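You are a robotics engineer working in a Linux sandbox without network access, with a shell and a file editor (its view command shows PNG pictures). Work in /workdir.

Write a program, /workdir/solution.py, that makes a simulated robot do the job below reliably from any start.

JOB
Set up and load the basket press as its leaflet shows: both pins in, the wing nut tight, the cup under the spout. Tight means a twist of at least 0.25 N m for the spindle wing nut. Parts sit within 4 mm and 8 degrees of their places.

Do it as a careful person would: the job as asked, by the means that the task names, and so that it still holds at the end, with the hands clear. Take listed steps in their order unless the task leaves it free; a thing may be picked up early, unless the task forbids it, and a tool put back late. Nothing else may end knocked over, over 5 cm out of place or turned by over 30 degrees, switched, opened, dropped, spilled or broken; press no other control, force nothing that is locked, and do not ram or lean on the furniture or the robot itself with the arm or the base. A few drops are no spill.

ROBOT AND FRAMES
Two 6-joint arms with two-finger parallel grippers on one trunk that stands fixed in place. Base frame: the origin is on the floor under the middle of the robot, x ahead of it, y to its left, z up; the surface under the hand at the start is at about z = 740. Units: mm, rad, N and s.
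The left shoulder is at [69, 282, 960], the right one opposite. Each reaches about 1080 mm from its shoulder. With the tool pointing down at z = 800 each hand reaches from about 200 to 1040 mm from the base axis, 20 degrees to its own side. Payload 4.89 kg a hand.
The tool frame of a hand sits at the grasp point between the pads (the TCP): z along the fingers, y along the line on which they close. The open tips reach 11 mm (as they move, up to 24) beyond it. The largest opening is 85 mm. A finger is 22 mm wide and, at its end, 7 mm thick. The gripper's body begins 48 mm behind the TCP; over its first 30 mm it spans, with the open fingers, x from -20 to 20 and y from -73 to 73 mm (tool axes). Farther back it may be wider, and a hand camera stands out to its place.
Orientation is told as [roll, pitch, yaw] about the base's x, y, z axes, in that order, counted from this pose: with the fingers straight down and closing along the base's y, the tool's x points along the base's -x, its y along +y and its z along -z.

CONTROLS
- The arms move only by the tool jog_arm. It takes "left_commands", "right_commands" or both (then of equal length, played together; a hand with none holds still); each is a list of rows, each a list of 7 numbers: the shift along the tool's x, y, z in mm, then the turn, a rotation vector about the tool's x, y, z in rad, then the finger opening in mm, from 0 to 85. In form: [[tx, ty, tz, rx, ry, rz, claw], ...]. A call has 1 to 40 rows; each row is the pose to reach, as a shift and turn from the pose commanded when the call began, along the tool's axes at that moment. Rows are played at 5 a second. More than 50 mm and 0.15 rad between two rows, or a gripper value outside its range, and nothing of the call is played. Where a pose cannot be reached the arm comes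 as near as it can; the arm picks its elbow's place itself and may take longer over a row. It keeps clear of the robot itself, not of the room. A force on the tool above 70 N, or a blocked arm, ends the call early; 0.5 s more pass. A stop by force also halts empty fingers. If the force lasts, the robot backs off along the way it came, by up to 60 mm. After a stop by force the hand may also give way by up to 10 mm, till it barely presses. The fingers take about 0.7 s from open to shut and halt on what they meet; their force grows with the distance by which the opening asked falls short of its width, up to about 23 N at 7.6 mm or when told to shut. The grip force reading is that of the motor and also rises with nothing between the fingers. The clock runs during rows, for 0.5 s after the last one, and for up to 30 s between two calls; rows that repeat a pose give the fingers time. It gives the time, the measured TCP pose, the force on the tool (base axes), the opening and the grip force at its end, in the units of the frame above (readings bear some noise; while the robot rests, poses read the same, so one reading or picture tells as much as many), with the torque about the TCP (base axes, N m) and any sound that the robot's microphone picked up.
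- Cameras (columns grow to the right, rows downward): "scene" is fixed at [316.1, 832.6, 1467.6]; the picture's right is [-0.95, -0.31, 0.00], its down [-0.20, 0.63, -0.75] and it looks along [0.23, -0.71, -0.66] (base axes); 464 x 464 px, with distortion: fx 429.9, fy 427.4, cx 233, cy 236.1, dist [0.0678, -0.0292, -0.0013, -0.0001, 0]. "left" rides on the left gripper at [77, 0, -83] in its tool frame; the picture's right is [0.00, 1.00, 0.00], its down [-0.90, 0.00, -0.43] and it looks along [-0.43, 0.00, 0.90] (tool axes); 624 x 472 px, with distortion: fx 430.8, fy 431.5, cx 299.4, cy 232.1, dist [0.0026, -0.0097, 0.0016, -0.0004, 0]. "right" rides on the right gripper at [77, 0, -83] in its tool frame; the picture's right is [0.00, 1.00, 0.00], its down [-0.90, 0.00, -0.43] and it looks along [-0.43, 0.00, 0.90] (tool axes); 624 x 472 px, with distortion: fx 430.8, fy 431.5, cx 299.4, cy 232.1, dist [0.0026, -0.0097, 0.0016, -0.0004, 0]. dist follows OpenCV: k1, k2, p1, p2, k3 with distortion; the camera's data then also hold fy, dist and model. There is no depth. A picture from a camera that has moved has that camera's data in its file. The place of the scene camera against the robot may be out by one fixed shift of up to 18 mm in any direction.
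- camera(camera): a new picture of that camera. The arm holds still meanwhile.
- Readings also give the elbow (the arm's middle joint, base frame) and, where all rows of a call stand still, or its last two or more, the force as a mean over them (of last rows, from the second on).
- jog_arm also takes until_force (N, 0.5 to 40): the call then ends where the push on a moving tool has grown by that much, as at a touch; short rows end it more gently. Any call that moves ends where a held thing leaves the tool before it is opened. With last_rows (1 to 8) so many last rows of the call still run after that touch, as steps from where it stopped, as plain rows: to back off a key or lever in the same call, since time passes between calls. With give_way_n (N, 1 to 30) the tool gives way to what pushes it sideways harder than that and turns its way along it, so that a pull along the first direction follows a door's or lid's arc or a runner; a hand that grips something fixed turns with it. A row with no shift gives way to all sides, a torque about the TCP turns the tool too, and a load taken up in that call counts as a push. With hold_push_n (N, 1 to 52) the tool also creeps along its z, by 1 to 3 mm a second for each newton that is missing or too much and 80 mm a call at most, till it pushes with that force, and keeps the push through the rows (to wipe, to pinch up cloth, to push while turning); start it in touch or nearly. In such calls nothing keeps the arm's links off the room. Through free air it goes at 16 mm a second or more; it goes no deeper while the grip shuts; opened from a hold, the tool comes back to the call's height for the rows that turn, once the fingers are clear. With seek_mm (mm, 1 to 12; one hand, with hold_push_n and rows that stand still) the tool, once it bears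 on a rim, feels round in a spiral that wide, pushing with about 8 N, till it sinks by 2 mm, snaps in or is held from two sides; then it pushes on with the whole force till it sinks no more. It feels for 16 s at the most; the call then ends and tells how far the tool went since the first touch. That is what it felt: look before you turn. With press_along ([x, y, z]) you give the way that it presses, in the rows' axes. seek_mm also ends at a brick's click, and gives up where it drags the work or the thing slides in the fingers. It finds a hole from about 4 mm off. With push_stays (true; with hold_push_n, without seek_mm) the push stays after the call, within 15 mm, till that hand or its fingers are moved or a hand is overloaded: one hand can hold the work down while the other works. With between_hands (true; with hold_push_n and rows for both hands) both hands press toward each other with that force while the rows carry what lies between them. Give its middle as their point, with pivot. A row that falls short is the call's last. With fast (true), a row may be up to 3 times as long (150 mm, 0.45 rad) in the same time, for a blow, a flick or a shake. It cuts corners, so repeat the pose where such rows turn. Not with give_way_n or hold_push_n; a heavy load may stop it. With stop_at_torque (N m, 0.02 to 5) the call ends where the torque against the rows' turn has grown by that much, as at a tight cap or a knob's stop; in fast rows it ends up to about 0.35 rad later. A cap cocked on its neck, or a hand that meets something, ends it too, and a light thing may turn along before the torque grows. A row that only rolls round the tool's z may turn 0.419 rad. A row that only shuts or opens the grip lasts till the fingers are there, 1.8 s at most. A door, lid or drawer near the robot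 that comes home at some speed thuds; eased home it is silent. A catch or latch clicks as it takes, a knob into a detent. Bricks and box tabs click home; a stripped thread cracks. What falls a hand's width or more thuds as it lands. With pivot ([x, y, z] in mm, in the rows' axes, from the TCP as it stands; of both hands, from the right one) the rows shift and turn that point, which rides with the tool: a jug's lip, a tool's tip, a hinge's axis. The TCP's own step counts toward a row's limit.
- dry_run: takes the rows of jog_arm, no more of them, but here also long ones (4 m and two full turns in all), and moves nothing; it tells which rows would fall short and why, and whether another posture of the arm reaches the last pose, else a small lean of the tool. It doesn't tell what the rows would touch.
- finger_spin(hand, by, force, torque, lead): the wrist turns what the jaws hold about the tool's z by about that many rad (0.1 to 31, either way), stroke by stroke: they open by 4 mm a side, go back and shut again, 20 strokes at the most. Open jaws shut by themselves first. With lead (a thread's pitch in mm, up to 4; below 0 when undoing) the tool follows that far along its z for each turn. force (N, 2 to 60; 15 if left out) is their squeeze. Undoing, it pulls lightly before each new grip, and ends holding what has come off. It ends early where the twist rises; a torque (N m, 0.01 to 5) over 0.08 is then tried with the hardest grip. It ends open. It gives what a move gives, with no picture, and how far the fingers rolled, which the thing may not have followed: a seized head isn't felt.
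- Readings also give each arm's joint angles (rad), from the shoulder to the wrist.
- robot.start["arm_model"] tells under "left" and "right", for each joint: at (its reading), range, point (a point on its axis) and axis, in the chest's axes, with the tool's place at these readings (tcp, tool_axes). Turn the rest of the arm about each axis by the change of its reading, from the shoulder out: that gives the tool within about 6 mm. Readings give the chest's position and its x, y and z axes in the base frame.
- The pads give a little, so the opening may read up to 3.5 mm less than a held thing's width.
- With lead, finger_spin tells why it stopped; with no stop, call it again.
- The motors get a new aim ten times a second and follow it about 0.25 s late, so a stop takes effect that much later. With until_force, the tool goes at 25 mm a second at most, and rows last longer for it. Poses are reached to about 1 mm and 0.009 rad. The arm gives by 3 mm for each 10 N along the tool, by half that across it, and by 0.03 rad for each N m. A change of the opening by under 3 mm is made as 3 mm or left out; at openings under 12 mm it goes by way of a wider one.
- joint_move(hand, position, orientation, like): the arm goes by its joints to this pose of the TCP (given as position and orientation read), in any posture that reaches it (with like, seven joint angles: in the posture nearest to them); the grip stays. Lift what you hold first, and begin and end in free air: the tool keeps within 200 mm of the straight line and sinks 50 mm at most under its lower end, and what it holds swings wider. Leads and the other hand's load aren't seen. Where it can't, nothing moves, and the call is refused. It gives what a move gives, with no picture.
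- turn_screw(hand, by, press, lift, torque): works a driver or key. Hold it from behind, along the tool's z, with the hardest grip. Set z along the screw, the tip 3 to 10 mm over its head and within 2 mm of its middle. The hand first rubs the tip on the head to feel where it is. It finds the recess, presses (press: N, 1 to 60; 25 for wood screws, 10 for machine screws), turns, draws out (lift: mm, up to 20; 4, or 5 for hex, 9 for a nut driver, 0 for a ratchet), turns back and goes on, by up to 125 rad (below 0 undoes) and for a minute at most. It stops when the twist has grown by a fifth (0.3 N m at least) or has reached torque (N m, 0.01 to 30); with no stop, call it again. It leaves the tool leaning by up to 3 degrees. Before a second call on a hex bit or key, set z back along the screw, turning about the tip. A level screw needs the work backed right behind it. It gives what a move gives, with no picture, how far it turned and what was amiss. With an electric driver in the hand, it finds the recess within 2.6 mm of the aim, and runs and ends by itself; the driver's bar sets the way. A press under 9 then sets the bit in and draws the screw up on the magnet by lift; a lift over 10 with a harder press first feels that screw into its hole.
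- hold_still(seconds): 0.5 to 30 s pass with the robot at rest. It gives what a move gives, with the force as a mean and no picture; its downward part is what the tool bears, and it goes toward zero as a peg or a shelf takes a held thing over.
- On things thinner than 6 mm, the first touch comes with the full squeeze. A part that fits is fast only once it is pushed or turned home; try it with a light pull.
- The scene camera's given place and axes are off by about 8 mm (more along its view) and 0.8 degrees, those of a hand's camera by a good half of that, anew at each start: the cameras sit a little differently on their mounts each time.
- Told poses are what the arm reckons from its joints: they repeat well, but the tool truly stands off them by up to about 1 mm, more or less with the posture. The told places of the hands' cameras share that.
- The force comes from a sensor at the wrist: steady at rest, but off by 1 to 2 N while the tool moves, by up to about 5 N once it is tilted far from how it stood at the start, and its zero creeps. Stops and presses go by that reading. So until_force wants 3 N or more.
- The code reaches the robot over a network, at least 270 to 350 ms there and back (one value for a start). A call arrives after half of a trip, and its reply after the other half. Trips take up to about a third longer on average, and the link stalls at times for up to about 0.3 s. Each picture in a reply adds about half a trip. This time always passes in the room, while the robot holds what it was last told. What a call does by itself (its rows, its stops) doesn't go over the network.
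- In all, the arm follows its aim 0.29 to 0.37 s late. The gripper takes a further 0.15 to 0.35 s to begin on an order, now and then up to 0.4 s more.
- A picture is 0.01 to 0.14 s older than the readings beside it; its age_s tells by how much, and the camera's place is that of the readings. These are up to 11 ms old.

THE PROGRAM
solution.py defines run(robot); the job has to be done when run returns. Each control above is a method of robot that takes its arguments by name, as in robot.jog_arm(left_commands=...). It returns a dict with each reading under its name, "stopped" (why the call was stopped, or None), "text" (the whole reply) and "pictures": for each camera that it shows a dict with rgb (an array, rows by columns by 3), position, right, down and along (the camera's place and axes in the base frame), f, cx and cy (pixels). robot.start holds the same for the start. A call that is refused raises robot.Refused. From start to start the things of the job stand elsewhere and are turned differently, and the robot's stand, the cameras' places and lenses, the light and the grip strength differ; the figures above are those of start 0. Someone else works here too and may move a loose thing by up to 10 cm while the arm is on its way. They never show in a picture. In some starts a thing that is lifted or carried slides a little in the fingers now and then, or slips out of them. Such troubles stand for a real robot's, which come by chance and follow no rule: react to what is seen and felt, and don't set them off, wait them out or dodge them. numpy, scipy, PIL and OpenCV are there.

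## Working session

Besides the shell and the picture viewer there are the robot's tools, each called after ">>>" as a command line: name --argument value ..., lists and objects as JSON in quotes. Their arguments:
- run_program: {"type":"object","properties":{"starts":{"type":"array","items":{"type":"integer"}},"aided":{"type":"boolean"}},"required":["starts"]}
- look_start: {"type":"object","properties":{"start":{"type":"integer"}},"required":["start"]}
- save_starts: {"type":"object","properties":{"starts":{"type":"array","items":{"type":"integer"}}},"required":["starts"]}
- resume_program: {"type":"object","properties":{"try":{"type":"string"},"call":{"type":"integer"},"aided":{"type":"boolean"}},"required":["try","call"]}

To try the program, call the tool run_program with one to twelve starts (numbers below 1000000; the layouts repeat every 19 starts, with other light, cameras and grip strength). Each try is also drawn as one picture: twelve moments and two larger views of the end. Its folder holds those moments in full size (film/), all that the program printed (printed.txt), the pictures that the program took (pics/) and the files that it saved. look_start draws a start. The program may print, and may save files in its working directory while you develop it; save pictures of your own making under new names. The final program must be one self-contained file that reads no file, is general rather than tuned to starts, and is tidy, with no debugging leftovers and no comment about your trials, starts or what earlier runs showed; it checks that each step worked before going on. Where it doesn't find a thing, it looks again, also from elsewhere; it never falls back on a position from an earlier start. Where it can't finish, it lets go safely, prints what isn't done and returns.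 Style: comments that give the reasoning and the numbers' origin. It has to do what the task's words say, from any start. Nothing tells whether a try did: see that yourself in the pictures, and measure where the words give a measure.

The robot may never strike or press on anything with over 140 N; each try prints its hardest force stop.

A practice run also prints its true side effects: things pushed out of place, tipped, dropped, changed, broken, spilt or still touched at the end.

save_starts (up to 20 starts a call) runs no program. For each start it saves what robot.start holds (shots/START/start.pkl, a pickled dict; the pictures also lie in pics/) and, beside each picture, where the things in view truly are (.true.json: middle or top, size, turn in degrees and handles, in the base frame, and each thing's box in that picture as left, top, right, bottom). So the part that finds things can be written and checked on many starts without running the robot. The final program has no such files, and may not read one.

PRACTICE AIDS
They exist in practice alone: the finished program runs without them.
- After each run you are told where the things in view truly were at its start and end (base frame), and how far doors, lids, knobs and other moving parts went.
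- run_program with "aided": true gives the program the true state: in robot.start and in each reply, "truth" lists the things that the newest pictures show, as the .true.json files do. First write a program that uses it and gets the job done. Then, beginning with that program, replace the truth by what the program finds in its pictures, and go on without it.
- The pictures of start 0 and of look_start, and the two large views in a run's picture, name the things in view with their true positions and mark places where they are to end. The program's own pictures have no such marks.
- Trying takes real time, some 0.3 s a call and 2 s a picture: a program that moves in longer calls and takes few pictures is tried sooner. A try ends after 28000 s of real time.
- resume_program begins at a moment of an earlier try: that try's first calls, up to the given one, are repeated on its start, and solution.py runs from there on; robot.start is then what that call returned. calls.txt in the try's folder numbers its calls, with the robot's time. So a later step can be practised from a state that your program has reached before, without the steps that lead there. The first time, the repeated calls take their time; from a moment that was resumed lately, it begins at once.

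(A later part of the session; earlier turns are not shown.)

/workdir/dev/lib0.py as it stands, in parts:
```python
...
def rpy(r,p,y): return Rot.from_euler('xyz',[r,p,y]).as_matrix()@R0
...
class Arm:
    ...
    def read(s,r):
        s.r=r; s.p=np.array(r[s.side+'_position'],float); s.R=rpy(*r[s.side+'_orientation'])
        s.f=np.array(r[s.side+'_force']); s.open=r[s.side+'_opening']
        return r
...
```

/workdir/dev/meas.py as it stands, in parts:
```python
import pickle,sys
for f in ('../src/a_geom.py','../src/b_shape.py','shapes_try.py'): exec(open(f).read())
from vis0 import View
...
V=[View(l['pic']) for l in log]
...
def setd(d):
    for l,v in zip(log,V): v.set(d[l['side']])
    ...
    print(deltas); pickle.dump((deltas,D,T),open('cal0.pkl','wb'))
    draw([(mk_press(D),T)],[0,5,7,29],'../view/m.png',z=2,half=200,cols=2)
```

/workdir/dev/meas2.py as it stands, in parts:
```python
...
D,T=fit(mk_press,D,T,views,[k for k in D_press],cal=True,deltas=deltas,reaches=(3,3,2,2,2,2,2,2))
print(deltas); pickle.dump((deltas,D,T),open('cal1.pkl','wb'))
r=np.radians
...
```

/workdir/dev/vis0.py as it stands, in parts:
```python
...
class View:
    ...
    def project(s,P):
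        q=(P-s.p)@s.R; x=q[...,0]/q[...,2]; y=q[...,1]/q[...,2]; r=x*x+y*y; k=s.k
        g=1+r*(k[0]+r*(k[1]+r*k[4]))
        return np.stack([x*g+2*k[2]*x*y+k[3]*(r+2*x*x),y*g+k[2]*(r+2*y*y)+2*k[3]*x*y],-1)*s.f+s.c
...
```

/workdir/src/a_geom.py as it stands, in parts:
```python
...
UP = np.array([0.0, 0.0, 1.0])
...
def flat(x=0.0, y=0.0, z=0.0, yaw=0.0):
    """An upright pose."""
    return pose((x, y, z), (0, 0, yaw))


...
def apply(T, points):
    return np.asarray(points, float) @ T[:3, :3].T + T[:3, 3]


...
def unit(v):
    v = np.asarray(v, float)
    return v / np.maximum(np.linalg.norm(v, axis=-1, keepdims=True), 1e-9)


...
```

>>> run_program --starts '[0]'

```text
start 0: the program ran to its end; ended at 72 s after 37 calls; force stops 0; side effects: none; picture: runs/006_start0/film.png
truly, at the start (base frame, mm): black-hooped basket half middle [758.0, 398.0, 776.0], turned -54.0 degrees; silver-hooped basket half middle [613.0, 275.0, 776.0], turned 85.0 degrees; basket pin middle [798.0, -198.0, 747.0], turned -80.0 degrees; mash bag middle [494.0, 274.0, 766.0], turned -139.0 degrees; half-moon board middle [517.0, -110.0, 747.0], turned -90.0 degrees; press block middle [364.0, 52.0, 753.0], turned 55.0 degrees; basket pin middle [496.0, -271.0, 747.0], turned 52.0 degrees; mash bag middle [405.0, 446.0, 766.0], turned 180.0 degrees; half-moon board middle [409.0, -186.0, 747.0], turned -22.0 degrees; press block middle [436.0, -92.0, 753.0], turned 141.0 degrees; thrust plate middle [603.0, -199.0, 751.0], turned -15.0 degrees; must cup middle [576.0, 452.0, 761.0], turned 137.0 degrees; spindle wing nut middle [638.0, -101.0, 752.0], turned -62.0 degrees
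truly, at the end (base frame, mm): black-hooped basket half middle [758.0, 398.0, 776.0], turned -54.0 degrees; silver-hooped basket half middle [613.0, 275.0, 776.0], turned 85.0 degrees; basket pin middle [798.0, -198.0, 747.0], turned -80.0 degrees; mash bag middle [494.0, 274.0, 766.0], turned -139.0 degrees; half-moon board middle [517.0, -110.0, 747.0], turned -90.0 degrees; press block middle [364.0, 52.0, 753.0], turned 55.0 degrees; basket pin middle [496.0, -271.0, 747.0], turned 52.0 degrees; mash bag middle [405.0, 446.0, 766.0], turned 180.0 degrees; half-moon board middle [409.0, -186.0, 747.0], turned -22.0 degrees; press block middle [436.0, -92.0, 753.0], turned 141.0 degrees; thrust plate middle [603.0, -199.0, 751.0], turned -15.0 degrees; must cup middle [576.0, 452.0, 761.0], turned 137.0 degrees; spindle wing nut middle [638.0, -101.0, 752.0], turned -62.0 degrees; thrust collar middle [495.0, 525.0, 744.0], turned -90.0 degrees; thrust collar middle [577.0, 525.0, 744.0], turned -90.0 degrees; siphon leaflet middle [571.0, -560.0, 873.0], turned 90.0 degrees
se now lies on the row's line, as far along as the tool got
74 74.4 [380.4 249.8 755.1] [ 0.1 -0.2  1.3] stopped in row 13 (left hand): the force on the tool changed by as much as was asked; the commanded pose now lies on the row's line, as far along as the tool got
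STOP stopped in row 11 (left hand): the force on the tool changed by as much as was asked; the commanded pose now lies on the row's line, as far along as the tool got
60 60.3 [380.3 249.7 758.9] [0.2 0.1 0.3] stopped in row 11 (left hand): the force on the tool changed by as much as was asked; the commanded pose now lies on the row's line, as far along as the tool got
STOP stopped in row 9 (left hand): the force on the tool changed by as much as was asked; the commanded pose now lies on the row's line, as far along as the tool got
48 48.5 [379.7 250.3 761.5] [ 0.3 -0.2  0.2] stopped in row 9 (left hand): the force on the tool changed by as much as was asked; the commanded pose now lies on the row's line, as far along as the tool got
STOP stopped in row 8 (left hand): the force on the tool changed by as much as was asked; the commanded pose now lies on the row's line, as far along as the tool got
30 30.3 [380.1 250.  763.8] [0.  0.5 0.3] stopped in row 8 (left hand): the force on the tool changed by as much as was asked; the commanded pose now lies on the row's line, as far along as the tool got
STOP stopped in row 8 (left hand): the force on the tool changed by as much as was asked; the commanded pose now lies on the row's line, as far along as the tool got
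15 15.5 [380.2 249.6 764.7] [0.5 0.1 0.6] stopped in row 8 (left hand): the force on the tool changed by as much as was asked; the commanded pose now lies on the row's line, as far along as the tool got
STOP stopped in row 8 (left hand): the force on the tool changed by as much as was asked; the commanded pose now lies on the row's line, as far along as the tool got
0 0.0 [380.4 250.1 764.3] [-0.1  0.   0.2] stopped in row 8 (left hand): the force on the tool changed by as much as was asked; the commanded pose now lies on the row's line, as far along as the tool got
{'stopped': None, 'text': 'left hand would fall short: row 1 (row 1: joint 3 at its end (1 is at the shoulder); short by 329.0 mm and 0.0 rad; no clear posture reaches the last pose from here)', 'left hand would fall short': 'row 1 (row 1: joint 3 at its end (1 is at the shoulder); short by 329.0 mm and 0.0 rad; no clear posture reaches the last pose from here)', 'pictures': {}}
```

```bash
cd /workdir/dev; head -24 ../runs/006_start0/printed.txt | cut -c1-250; cp ../runs/006_start0/log.pkl log1.pkl; cat > grip.py <<'E'
import pickle
exec(open('../src/a_geom.py').read())
from vis0 import View
from lib0 import rpy
log,am=pickle.load(open('log1.pkl','rb'))
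deltas,_,_=pickle.load(open('cal1.pkl','rb'))
ims=[]
for l in log:
    if l['tag'][:3] in('own','arm'): continue
    v=View(l['pic'],deltas[l['side']]); T=np.eye(4); T[:3,:3]=rpy(*l['r']['left_orientation']); T[:3,3]=l['r']['left_position']
    s=2.2; a=np.arange(-130,130,1/s); z=np.arange(-300,40,1/s); A,Z=np.meshgrid(a,z)
    P=np.stack([A,0*A,Z],-1) if l['tag'][:4]=='side' else np.stack([0*A,A,Z],-1)
    uv=v.project(apply(T,P)).astype(np.float32); im=cv2.remap((255*(v.rgb[...,::-1]/255.)**0.6).astype(np.uint8),uv,None,cv2.INTER_CUBIC)
    for g in range(-120,130,20): cv2.line(im,(int((g+130)*s),0),(int((g+130)*s),im.shape[0]),(0,160,0) if g else (0,0,255),1)
    for g in range(-300,40,20): cv2.line(im,(0,int((g+300)*s)),(im.shape[1],int((g+300)*s)),(0,160,0) if g else (0,0,255),1); cv2.putText(im,str(g),(0,int((g+300)*s)),0,0.45,(0,255,255),1)
    ims.append(im)
arm=[l for l in log if l['tag']=='arm'][0]['pic']['rgb'][::-1,::-1,::-1]
ims.append(cv2.copyMakeBorder(arm[:,:ims[0].shape[1]],0,ims[0].shape[0]-472,0,0,0))
cv2.imwrite('../view/m.png',np.vstack([np.hstack(ims[:3]),np.hstack(ims[3:])]))
E
python3 grip.py
```

```text
STOP stopped in row 15 (left hand): the force on the tool changed by as much as was asked; the commanded pose now lies on the row's line, as far along as the tool got
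85 85.1 [380.  250.3 750.9] [0.6 0.1 0.6] stopped in row 15 (left hand): the force on the tool changed by as much as was asked; the commanded pose now lies on the row's line, as far along as the tool got
clock: 41.5
left_position: [380.0, 250.3, 750.9]
left_orientation: [0.002, 0.0, 0.0]
left_force: [0.6, 0.1, 0.6]
left_wrist_torque: [-0.05, 0.05, 0.02]
left_opening: 85.1
left_grasp_force: 0.7
left_joint angles: [0.11, 0.288, 0.0, 2.553, 2.84, 1.571, 0.11]
left_elbow: [179.1, 400.1, 1368.0]
right_position: [451.0, -401.3, 1169.1]
right_orientation: [-0.003, -0.003, 0.007]
right_force: [0.1, -0.1, -0.2]
right_wrist_torque: [0.02, 0.04, 0.0]
right_opening: 85.1
right_grasp_force: 0.2
right_joint angles: [-0.3, -0.293, 0.0, 1.751, 1.464, 1.573, -0.307]
right_elbow: [-55.2, -377.1, 1366.9]
left joints allow a turn about the tool's z of: [3.142, -2.793]
chest position: [-0.0, -0.1, 960.1]
chest axes: [[1.0, 0.0, 0.0], [0.0, 1.0, 0.0], [0.0, 0.0, 1.0]]
stopped in row 15 (left hand): the force on the tool changed by as much as was asked; the commanded pose now lies on the row's line, as far along as the tool got
STOP stopped in row 13 (left hand): the force on the tool changed by as much as was asked; the commanded pose now lies on the row's line, as far along as the tool got
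```

View /workdir/view/m.png

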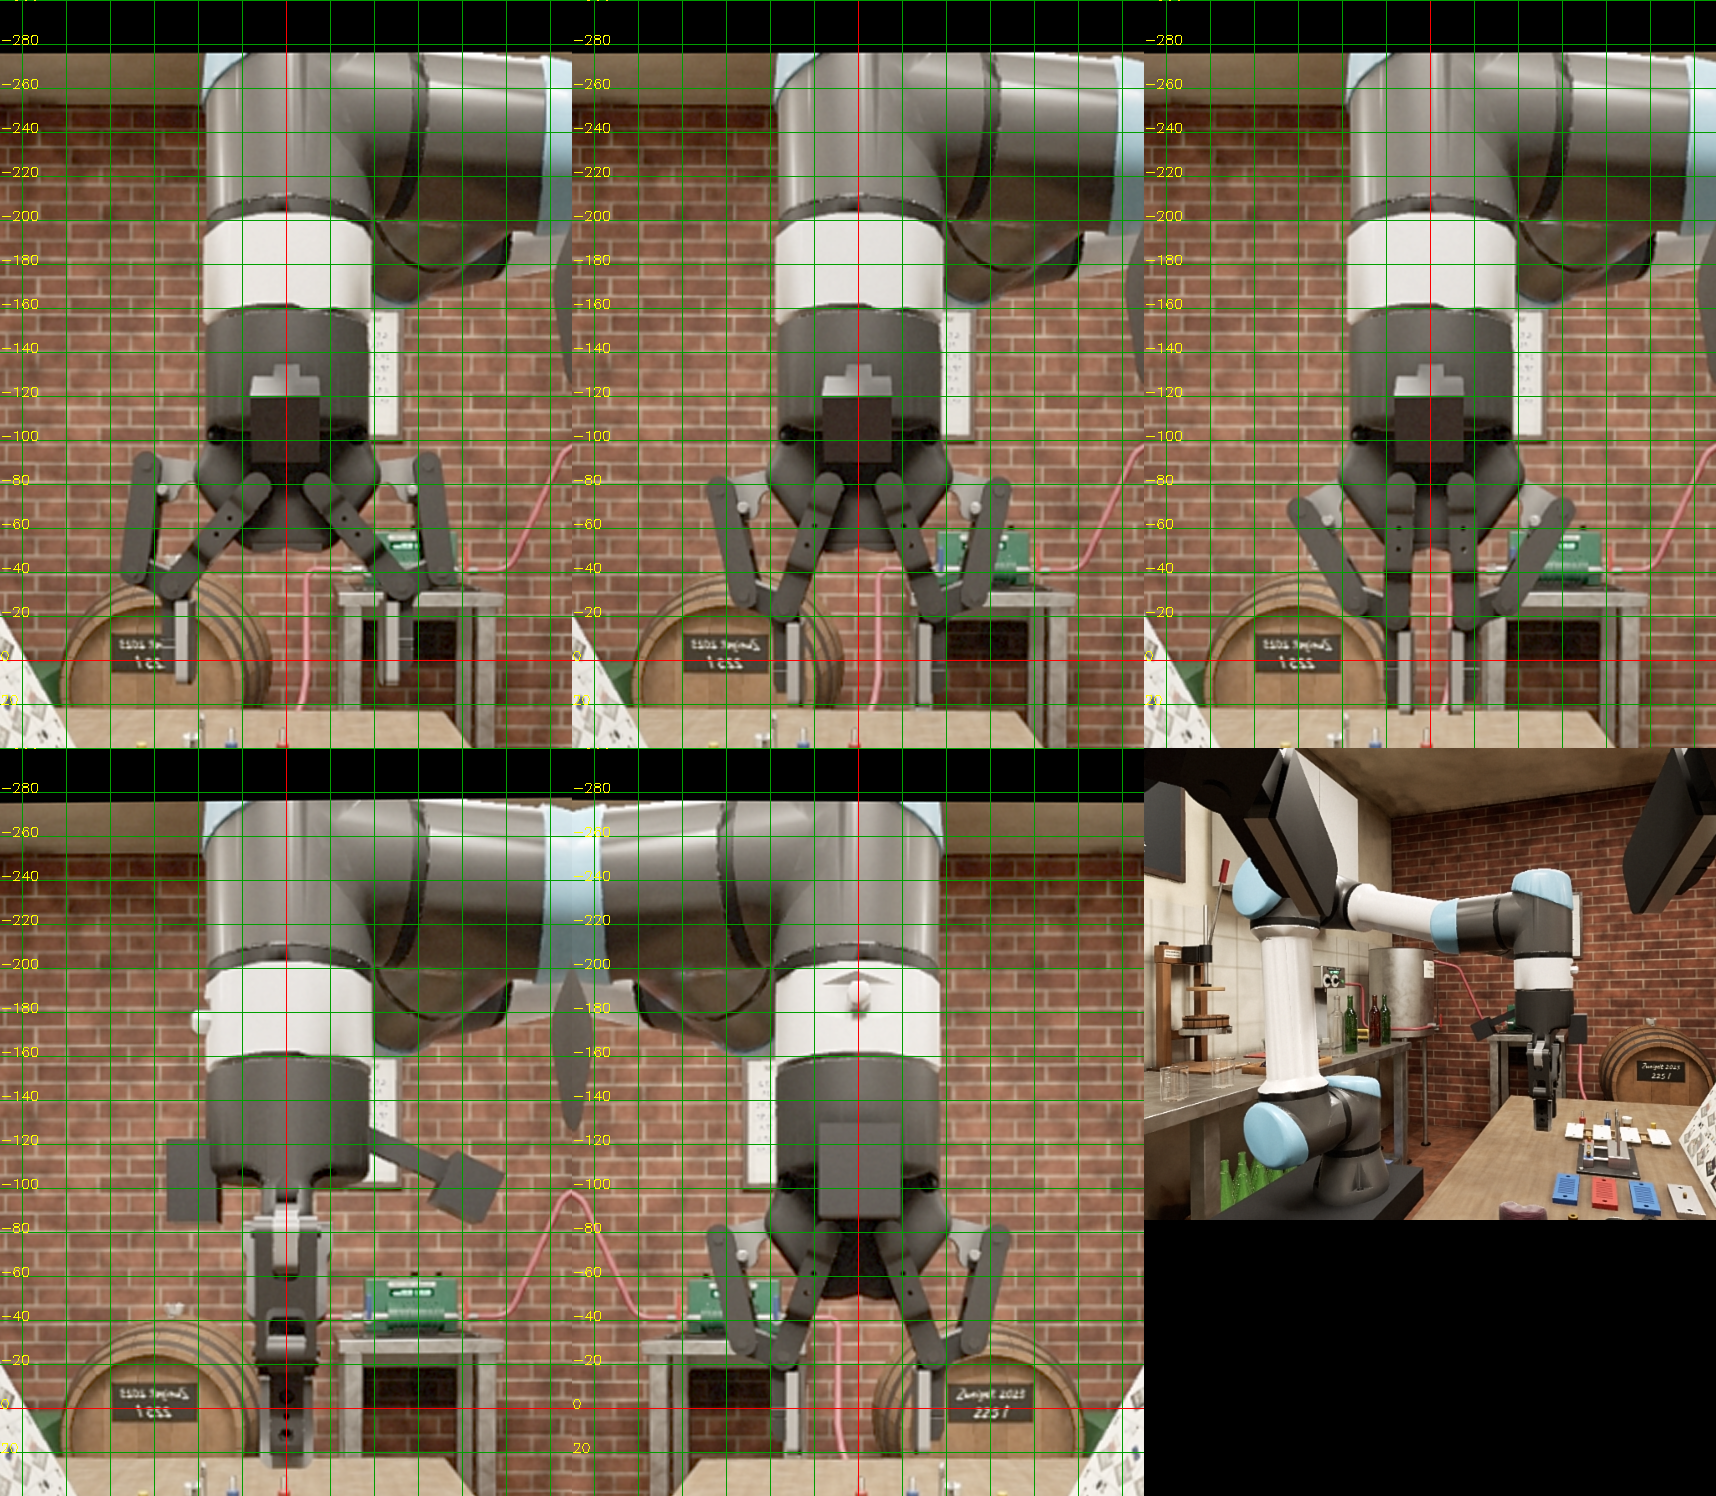

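```bash
cd /workdir; cat > src/b_shape.py <<'E'
# --------------------------------------------------------------------------------------
# Shapes: every thing is a few upright solids, which give both its edges and its bulk.
# --------------------------------------------------------------------------------------
def arc(radius, start, end, centre=(0, 0), count=12):
    angles = np.linspace(start, end, count)
    return np.c_[np.cos(angles), np.sin(angles)] * radius + centre


def disc(radius, x=0.0, y=0.0):
    count = int(np.clip(1.5 * radius, 20, 72))
    return arc(radius, 0, 2 * np.pi, (x, y), count + 1)[:-1]


def box(x0, x1, y0, y1):
    return np.array([(x0, y0), (x1, y0), (x1, y1), (x0, y1)], float)


def turned(outline, angle):
    c, s = np.cos(angle), np.sin(angle)
    return outline @ np.array([[c, s], [-s, c]])


def inset(outline, by):
    """The outline with every side moved inward."""
    along = unit(np.roll(outline, -1, 0) - outline)
    before = np.roll(along, 1, 0)
    corner = (along + before) / (1 + (along * before).sum(1))[:, None]
    return outline + by * corner[:, ::-1] * (-1, 1)


class Solid:
    """An outline (counter-clockwise) drawn upward through levels, perhaps with a hole.

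    A level is a height, or a height and how far the outline is drawn in there.
    edges names the edges that show in a picture: t(op), b(ottom), s(ides).
    """

    def __init__(self, outline, *levels, hole=None, edges="tbs"):
        self.outline, self.hole, self.edges = outline, hole, edges
        self.levels = [level if isinstance(level, tuple) else (level, 0.0) for level in levels]

    def edge_rows(self, step):
        """Per edge point: place, direction, and the normals of the two faces that meet there."""
        rows = []

        def add(starts, ends, face_a, face_b):
            for a, b, first, second in zip(starts, ends, face_a, face_b):
                count = max(1, int(np.linalg.norm(b - a) / step + 0.37))
                for share in (np.arange(count) + 0.5) / count:
                    rows.append((*(a + share * (b - a)), *unit(b - a), *first, *second))

        for loop in (self.outline, self.hole):
            if loop is None:
                continue
            outer = loop is self.outline
            rings = [np.c_[inset(loop, by) if outer else loop[::-1], np.full(len(loop), z)]
                     for z, by in self.levels]
            cap = np.tile(UP, (len(loop), 1))
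            faces = [unit(np.cross(np.roll(low, -1, 0) - low, high - low))
                     for low, high in zip(rings, rings[1:])]
            for k, (ring, below, above) in enumerate(zip(rings, [-cap] + faces, faces + [cap])):
                place = "b" if k == 0 else "t" if k == len(faces) else "s"
                if place in self.edges and (outer or place == "t"):
                    add(ring, np.roll(ring, -1, 0), below, above)
            if outer and "s" in self.edges:
                for low, high, face in zip(rings, rings[1:], faces):
                    add(low, high, face, np.roll(face, 1, 0))
        return rows


class Shape:
    PAD = 30.0  # the distance maps reach this far round the shape

    def __init__(self, *solids, step=2.0, cell=0.5):
        self.solids, self.cell = solids, cell
        rows = np.array([row for solid in solids for row in solid.edge_rows(step)]).reshape(-1, 12)
        self.points, self.along, self.face_a, self.face_b = np.split(rows, 4, axis=1)
        self.sharp = (self.face_a * self.face_b).sum(1) < 0.6  # faces over 53 degrees apart

        # The bulk: one slab between each two levels, as a map of distances to its outline.
        slabs = [(inset(s.outline, max(a[1], b[1])), s.hole, a[0], b[0])
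                 for s in solids for a, b in zip(s.levels, s.levels[1:])]
        self.bottoms, self.tops = np.array([slab[2:] for slab in slabs], float).T
        corners = np.vstack([slab[0] for slab in slabs])
        self.low = np.r_[corners.min(0), self.bottoms.min()]
        self.high = np.r_[corners.max(0), self.tops.max()]
        self.middle = (self.low + self.high) / 2
        self.radius = np.linalg.norm(self.high - self.low) / 2
        self.origin = self.low[:2] - self.PAD
        size = np.ceil((self.high[:2] + self.PAD - self.origin) / cell).astype(int)
        self.maps = np.empty((*size, len(slabs)), np.float32)
        for k, (outline, hole, _, _) in enumerate(slabs):
            mask = np.zeros(size[::-1], np.uint8)
            for loop, value in ((outline, 1), (hole, 0)):
                if loop is not None:
                    cells = np.round((loop - self.origin) / cell * 16).astype(np.int32)
                    cv2.fillPoly(mask, [cells], value, shift=4)
            outside, inside = (cv2.distanceTransform(m, cv2.DIST_L2, cv2.DIST_MASK_PRECISE)
                               for m in (1 - mask, mask))
            self.maps[..., k] = (outside - np.maximum(inside - 1, 0)).T * cell
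        # For sight lines: a bit per slab, by place and by height. The slabs are shrunk a
        # little so that an edge does not hide itself.
        bits = 1 << np.arange(len(slabs))
        heights = np.arange(self.low[2], self.high[2] + cell, cell)[:, None]
        self.place_bits = (self.maps < -0.5 * cell) @ bits
        self.height_bits = ((heights >= self.bottoms) & (heights <= self.tops)) @ bits
        self.height_bits[[0, -1]] = 0

    def distance(self, points):
        """Distance of points (in the shape's frame) from the bulk; below 0 inside."""
        cells = np.round((points[:, :2] - self.origin) / self.cell).astype(int)
        held = np.clip(cells, 0, np.array(self.maps.shape[:2]) - 1)
        side = self.maps[held[:, 0], held[:, 1]] + np.hypot(*(cells - held).T)[:, None] * self.cell
        height = np.maximum(self.bottoms - points[:, 2:], points[:, 2:] - self.tops)
        outside = np.hypot(np.maximum(side, 0), np.maximum(height, 0))
        return (outside + np.minimum(np.maximum(side, height), 0)).min(1)

    def hides(self, points, eye):
        """Which points the bulk hides from the eye (all in the shape's frame)."""
        length = np.linalg.norm(eye - points, axis=1)
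        way = unit(eye - points) + 1e-9
        near, far = (self.low - points) / way, (self.high - points) / way
        enter = np.maximum(np.minimum(near, far).max(1), 2 * self.cell)
        leave = np.minimum(np.maximum(near, far).min(1), length)
        hidden = enter < leave
        if hidden.any():
            enter, leave = enter[hidden, None], leave[hidden, None]
            along = np.minimum(enter + np.arange(0, (leave - enter).max(), 2 * self.cell), leave)
            samples = points[hidden, None] + way[hidden, None] * along[..., None]
            x, y, z = np.moveaxis((samples - (*self.origin, self.low[2])) / self.cell + 0.5, -1, 0).astype(int)
            hidden[hidden] = (self.place_bits[x, y] & self.height_bits.take(z, mode="clip")).any(1)
        return hidden

    def seen_from(self, eye):
        """Indices of the edge points that show: creases, and the outlines of round faces."""
        way = eye - self.points
        a, b = (way * self.face_a).sum(1) > 0, (way * self.face_b).sum(1) > 0
        index = np.flatnonzero(np.where(self.sharp, a | b, a != b))
        return index[~self.hides(self.points[index], eye)]


E
cd dev; cat > meas3.py <<'E'
import meas
from meas import *
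deltas,D,T=pickle.load(open('cal1.pkl','rb')); setd(deltas)
# top view on the leaflet, rectified by its four bolts
im=cv2.imread('../runs/003_start0/pics/032_left.png')[::-1,::-1]
pts=np.array([(1648,209),(1872,209),(1630,424),(1836,422)],float)
crop=cv2.resize(im[190:330,370:530],None,fx=6,fy=6,interpolation=cv2.INTER_CUBIC)
cv2.imwrite('../view/a.png',crop)
# bag hull
def purple(v):
    x=v.img; return (x[...,2]-x[...,1])/(x[...,0]+20)
r=np.radians
outs=[]
for c,yaw,vs in (((405,446),r(180),[21,22,23,24]),((494,274),r(-139),[25,11,12,13,14,24,10])):
    B=flat(*c,740,yaw); row=[]
    for z in (4,15,26,38,46,50):
        X,Y=np.meshgrid(np.arange(-60,60,.4),np.arange(-35,35,.4)); P=apply(B,np.stack([X,Y,0*X+z],-1))
        acc=np.zeros(X.shape)
        for i in vs:
            m=cv2.remap((purple(V[i])>-0.04).astype(np.float32),V[i].project(P).astype(np.float32),None,cv2.INTER_LINEAR,borderValue=1)
            acc+=1-m
        g=cv2.cvtColor(np.clip(255-acc*110,0,255).astype(np.uint8),cv2.COLOR_GRAY2BGR)
        for k in range(0,300,25): cv2.line(g,(k,0),(k,175),(0,160,0),1)
        for k in range(12,175,25): cv2.line(g,(0,k),(300,k),(0,160,0),1)
        row.append(g)
    outs.append(np.hstack(row))
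o=np.vstack(outs)
cv2.imwrite('../view/m.png',np.vstack([o,cv2.copyMakeBorder(crop,0,0,0,o.shape[1]-crop.shape[1],0)]))
E
python3 meas3.py
```

```text
(no output)
```

View /workdir/view/m.png

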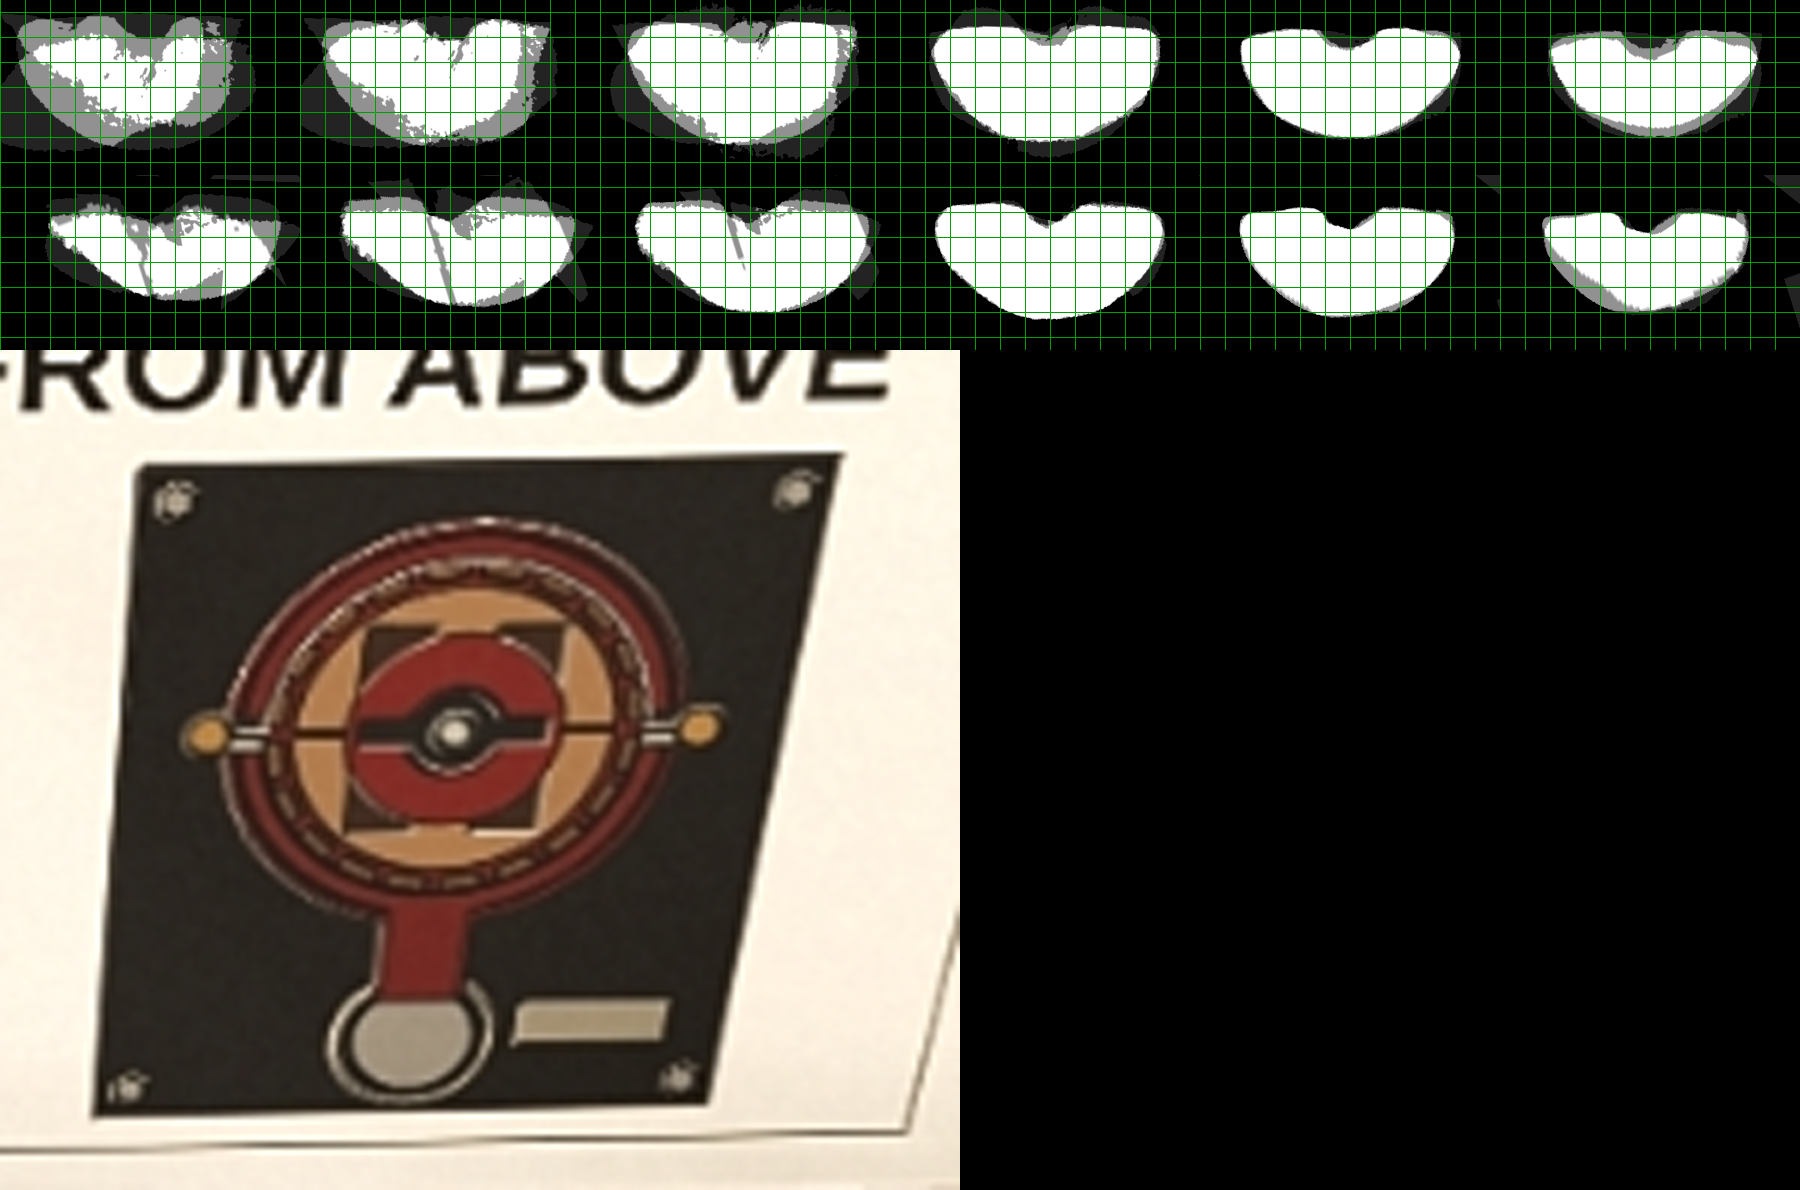

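```bash
cd /workdir/dev; python3 - <<'E'
import cv2,numpy as np
H=cv2.getPerspectiveTransform(np.float32([(174,500),(794,490),(127,1087),(678,1078)]),np.float32([(80.2,93),(80.2,-93),(-135.9,93),(-135.9,-93)]))
P=np.float32([(371,626),(439,624),(497,623),(567,622),(342,832),(408,830),(470,829),(535,830),(454,731),(207,735),(699,728),(412,1034),(293,733),(614,728),(350,1034),(474,1032),(405,1089)])
print(cv2.perspectiveTransform(P[None],H)[0].round(1))
E
```

```text
[[  36.8   29.2]
 [  37.1    8.4]
 [  37.1   -9.5]
 [  37.1  -31. ]
 [ -36.9   30.6]
 [ -36.5    9.5]
 [ -36.6  -10.4]
 [ -37.3  -31.3]
 [  -0.6   -0.9]
 [  -0.6   76.7]
 [  -0.9  -77.9]
 [-116.    -0.9]
 [  -0.4   49.7]
 [  -0.4  -51.1]
 [-115.6   19.8]
 [-115.6  -21.6]
 [-138.6   -1.1]]
```

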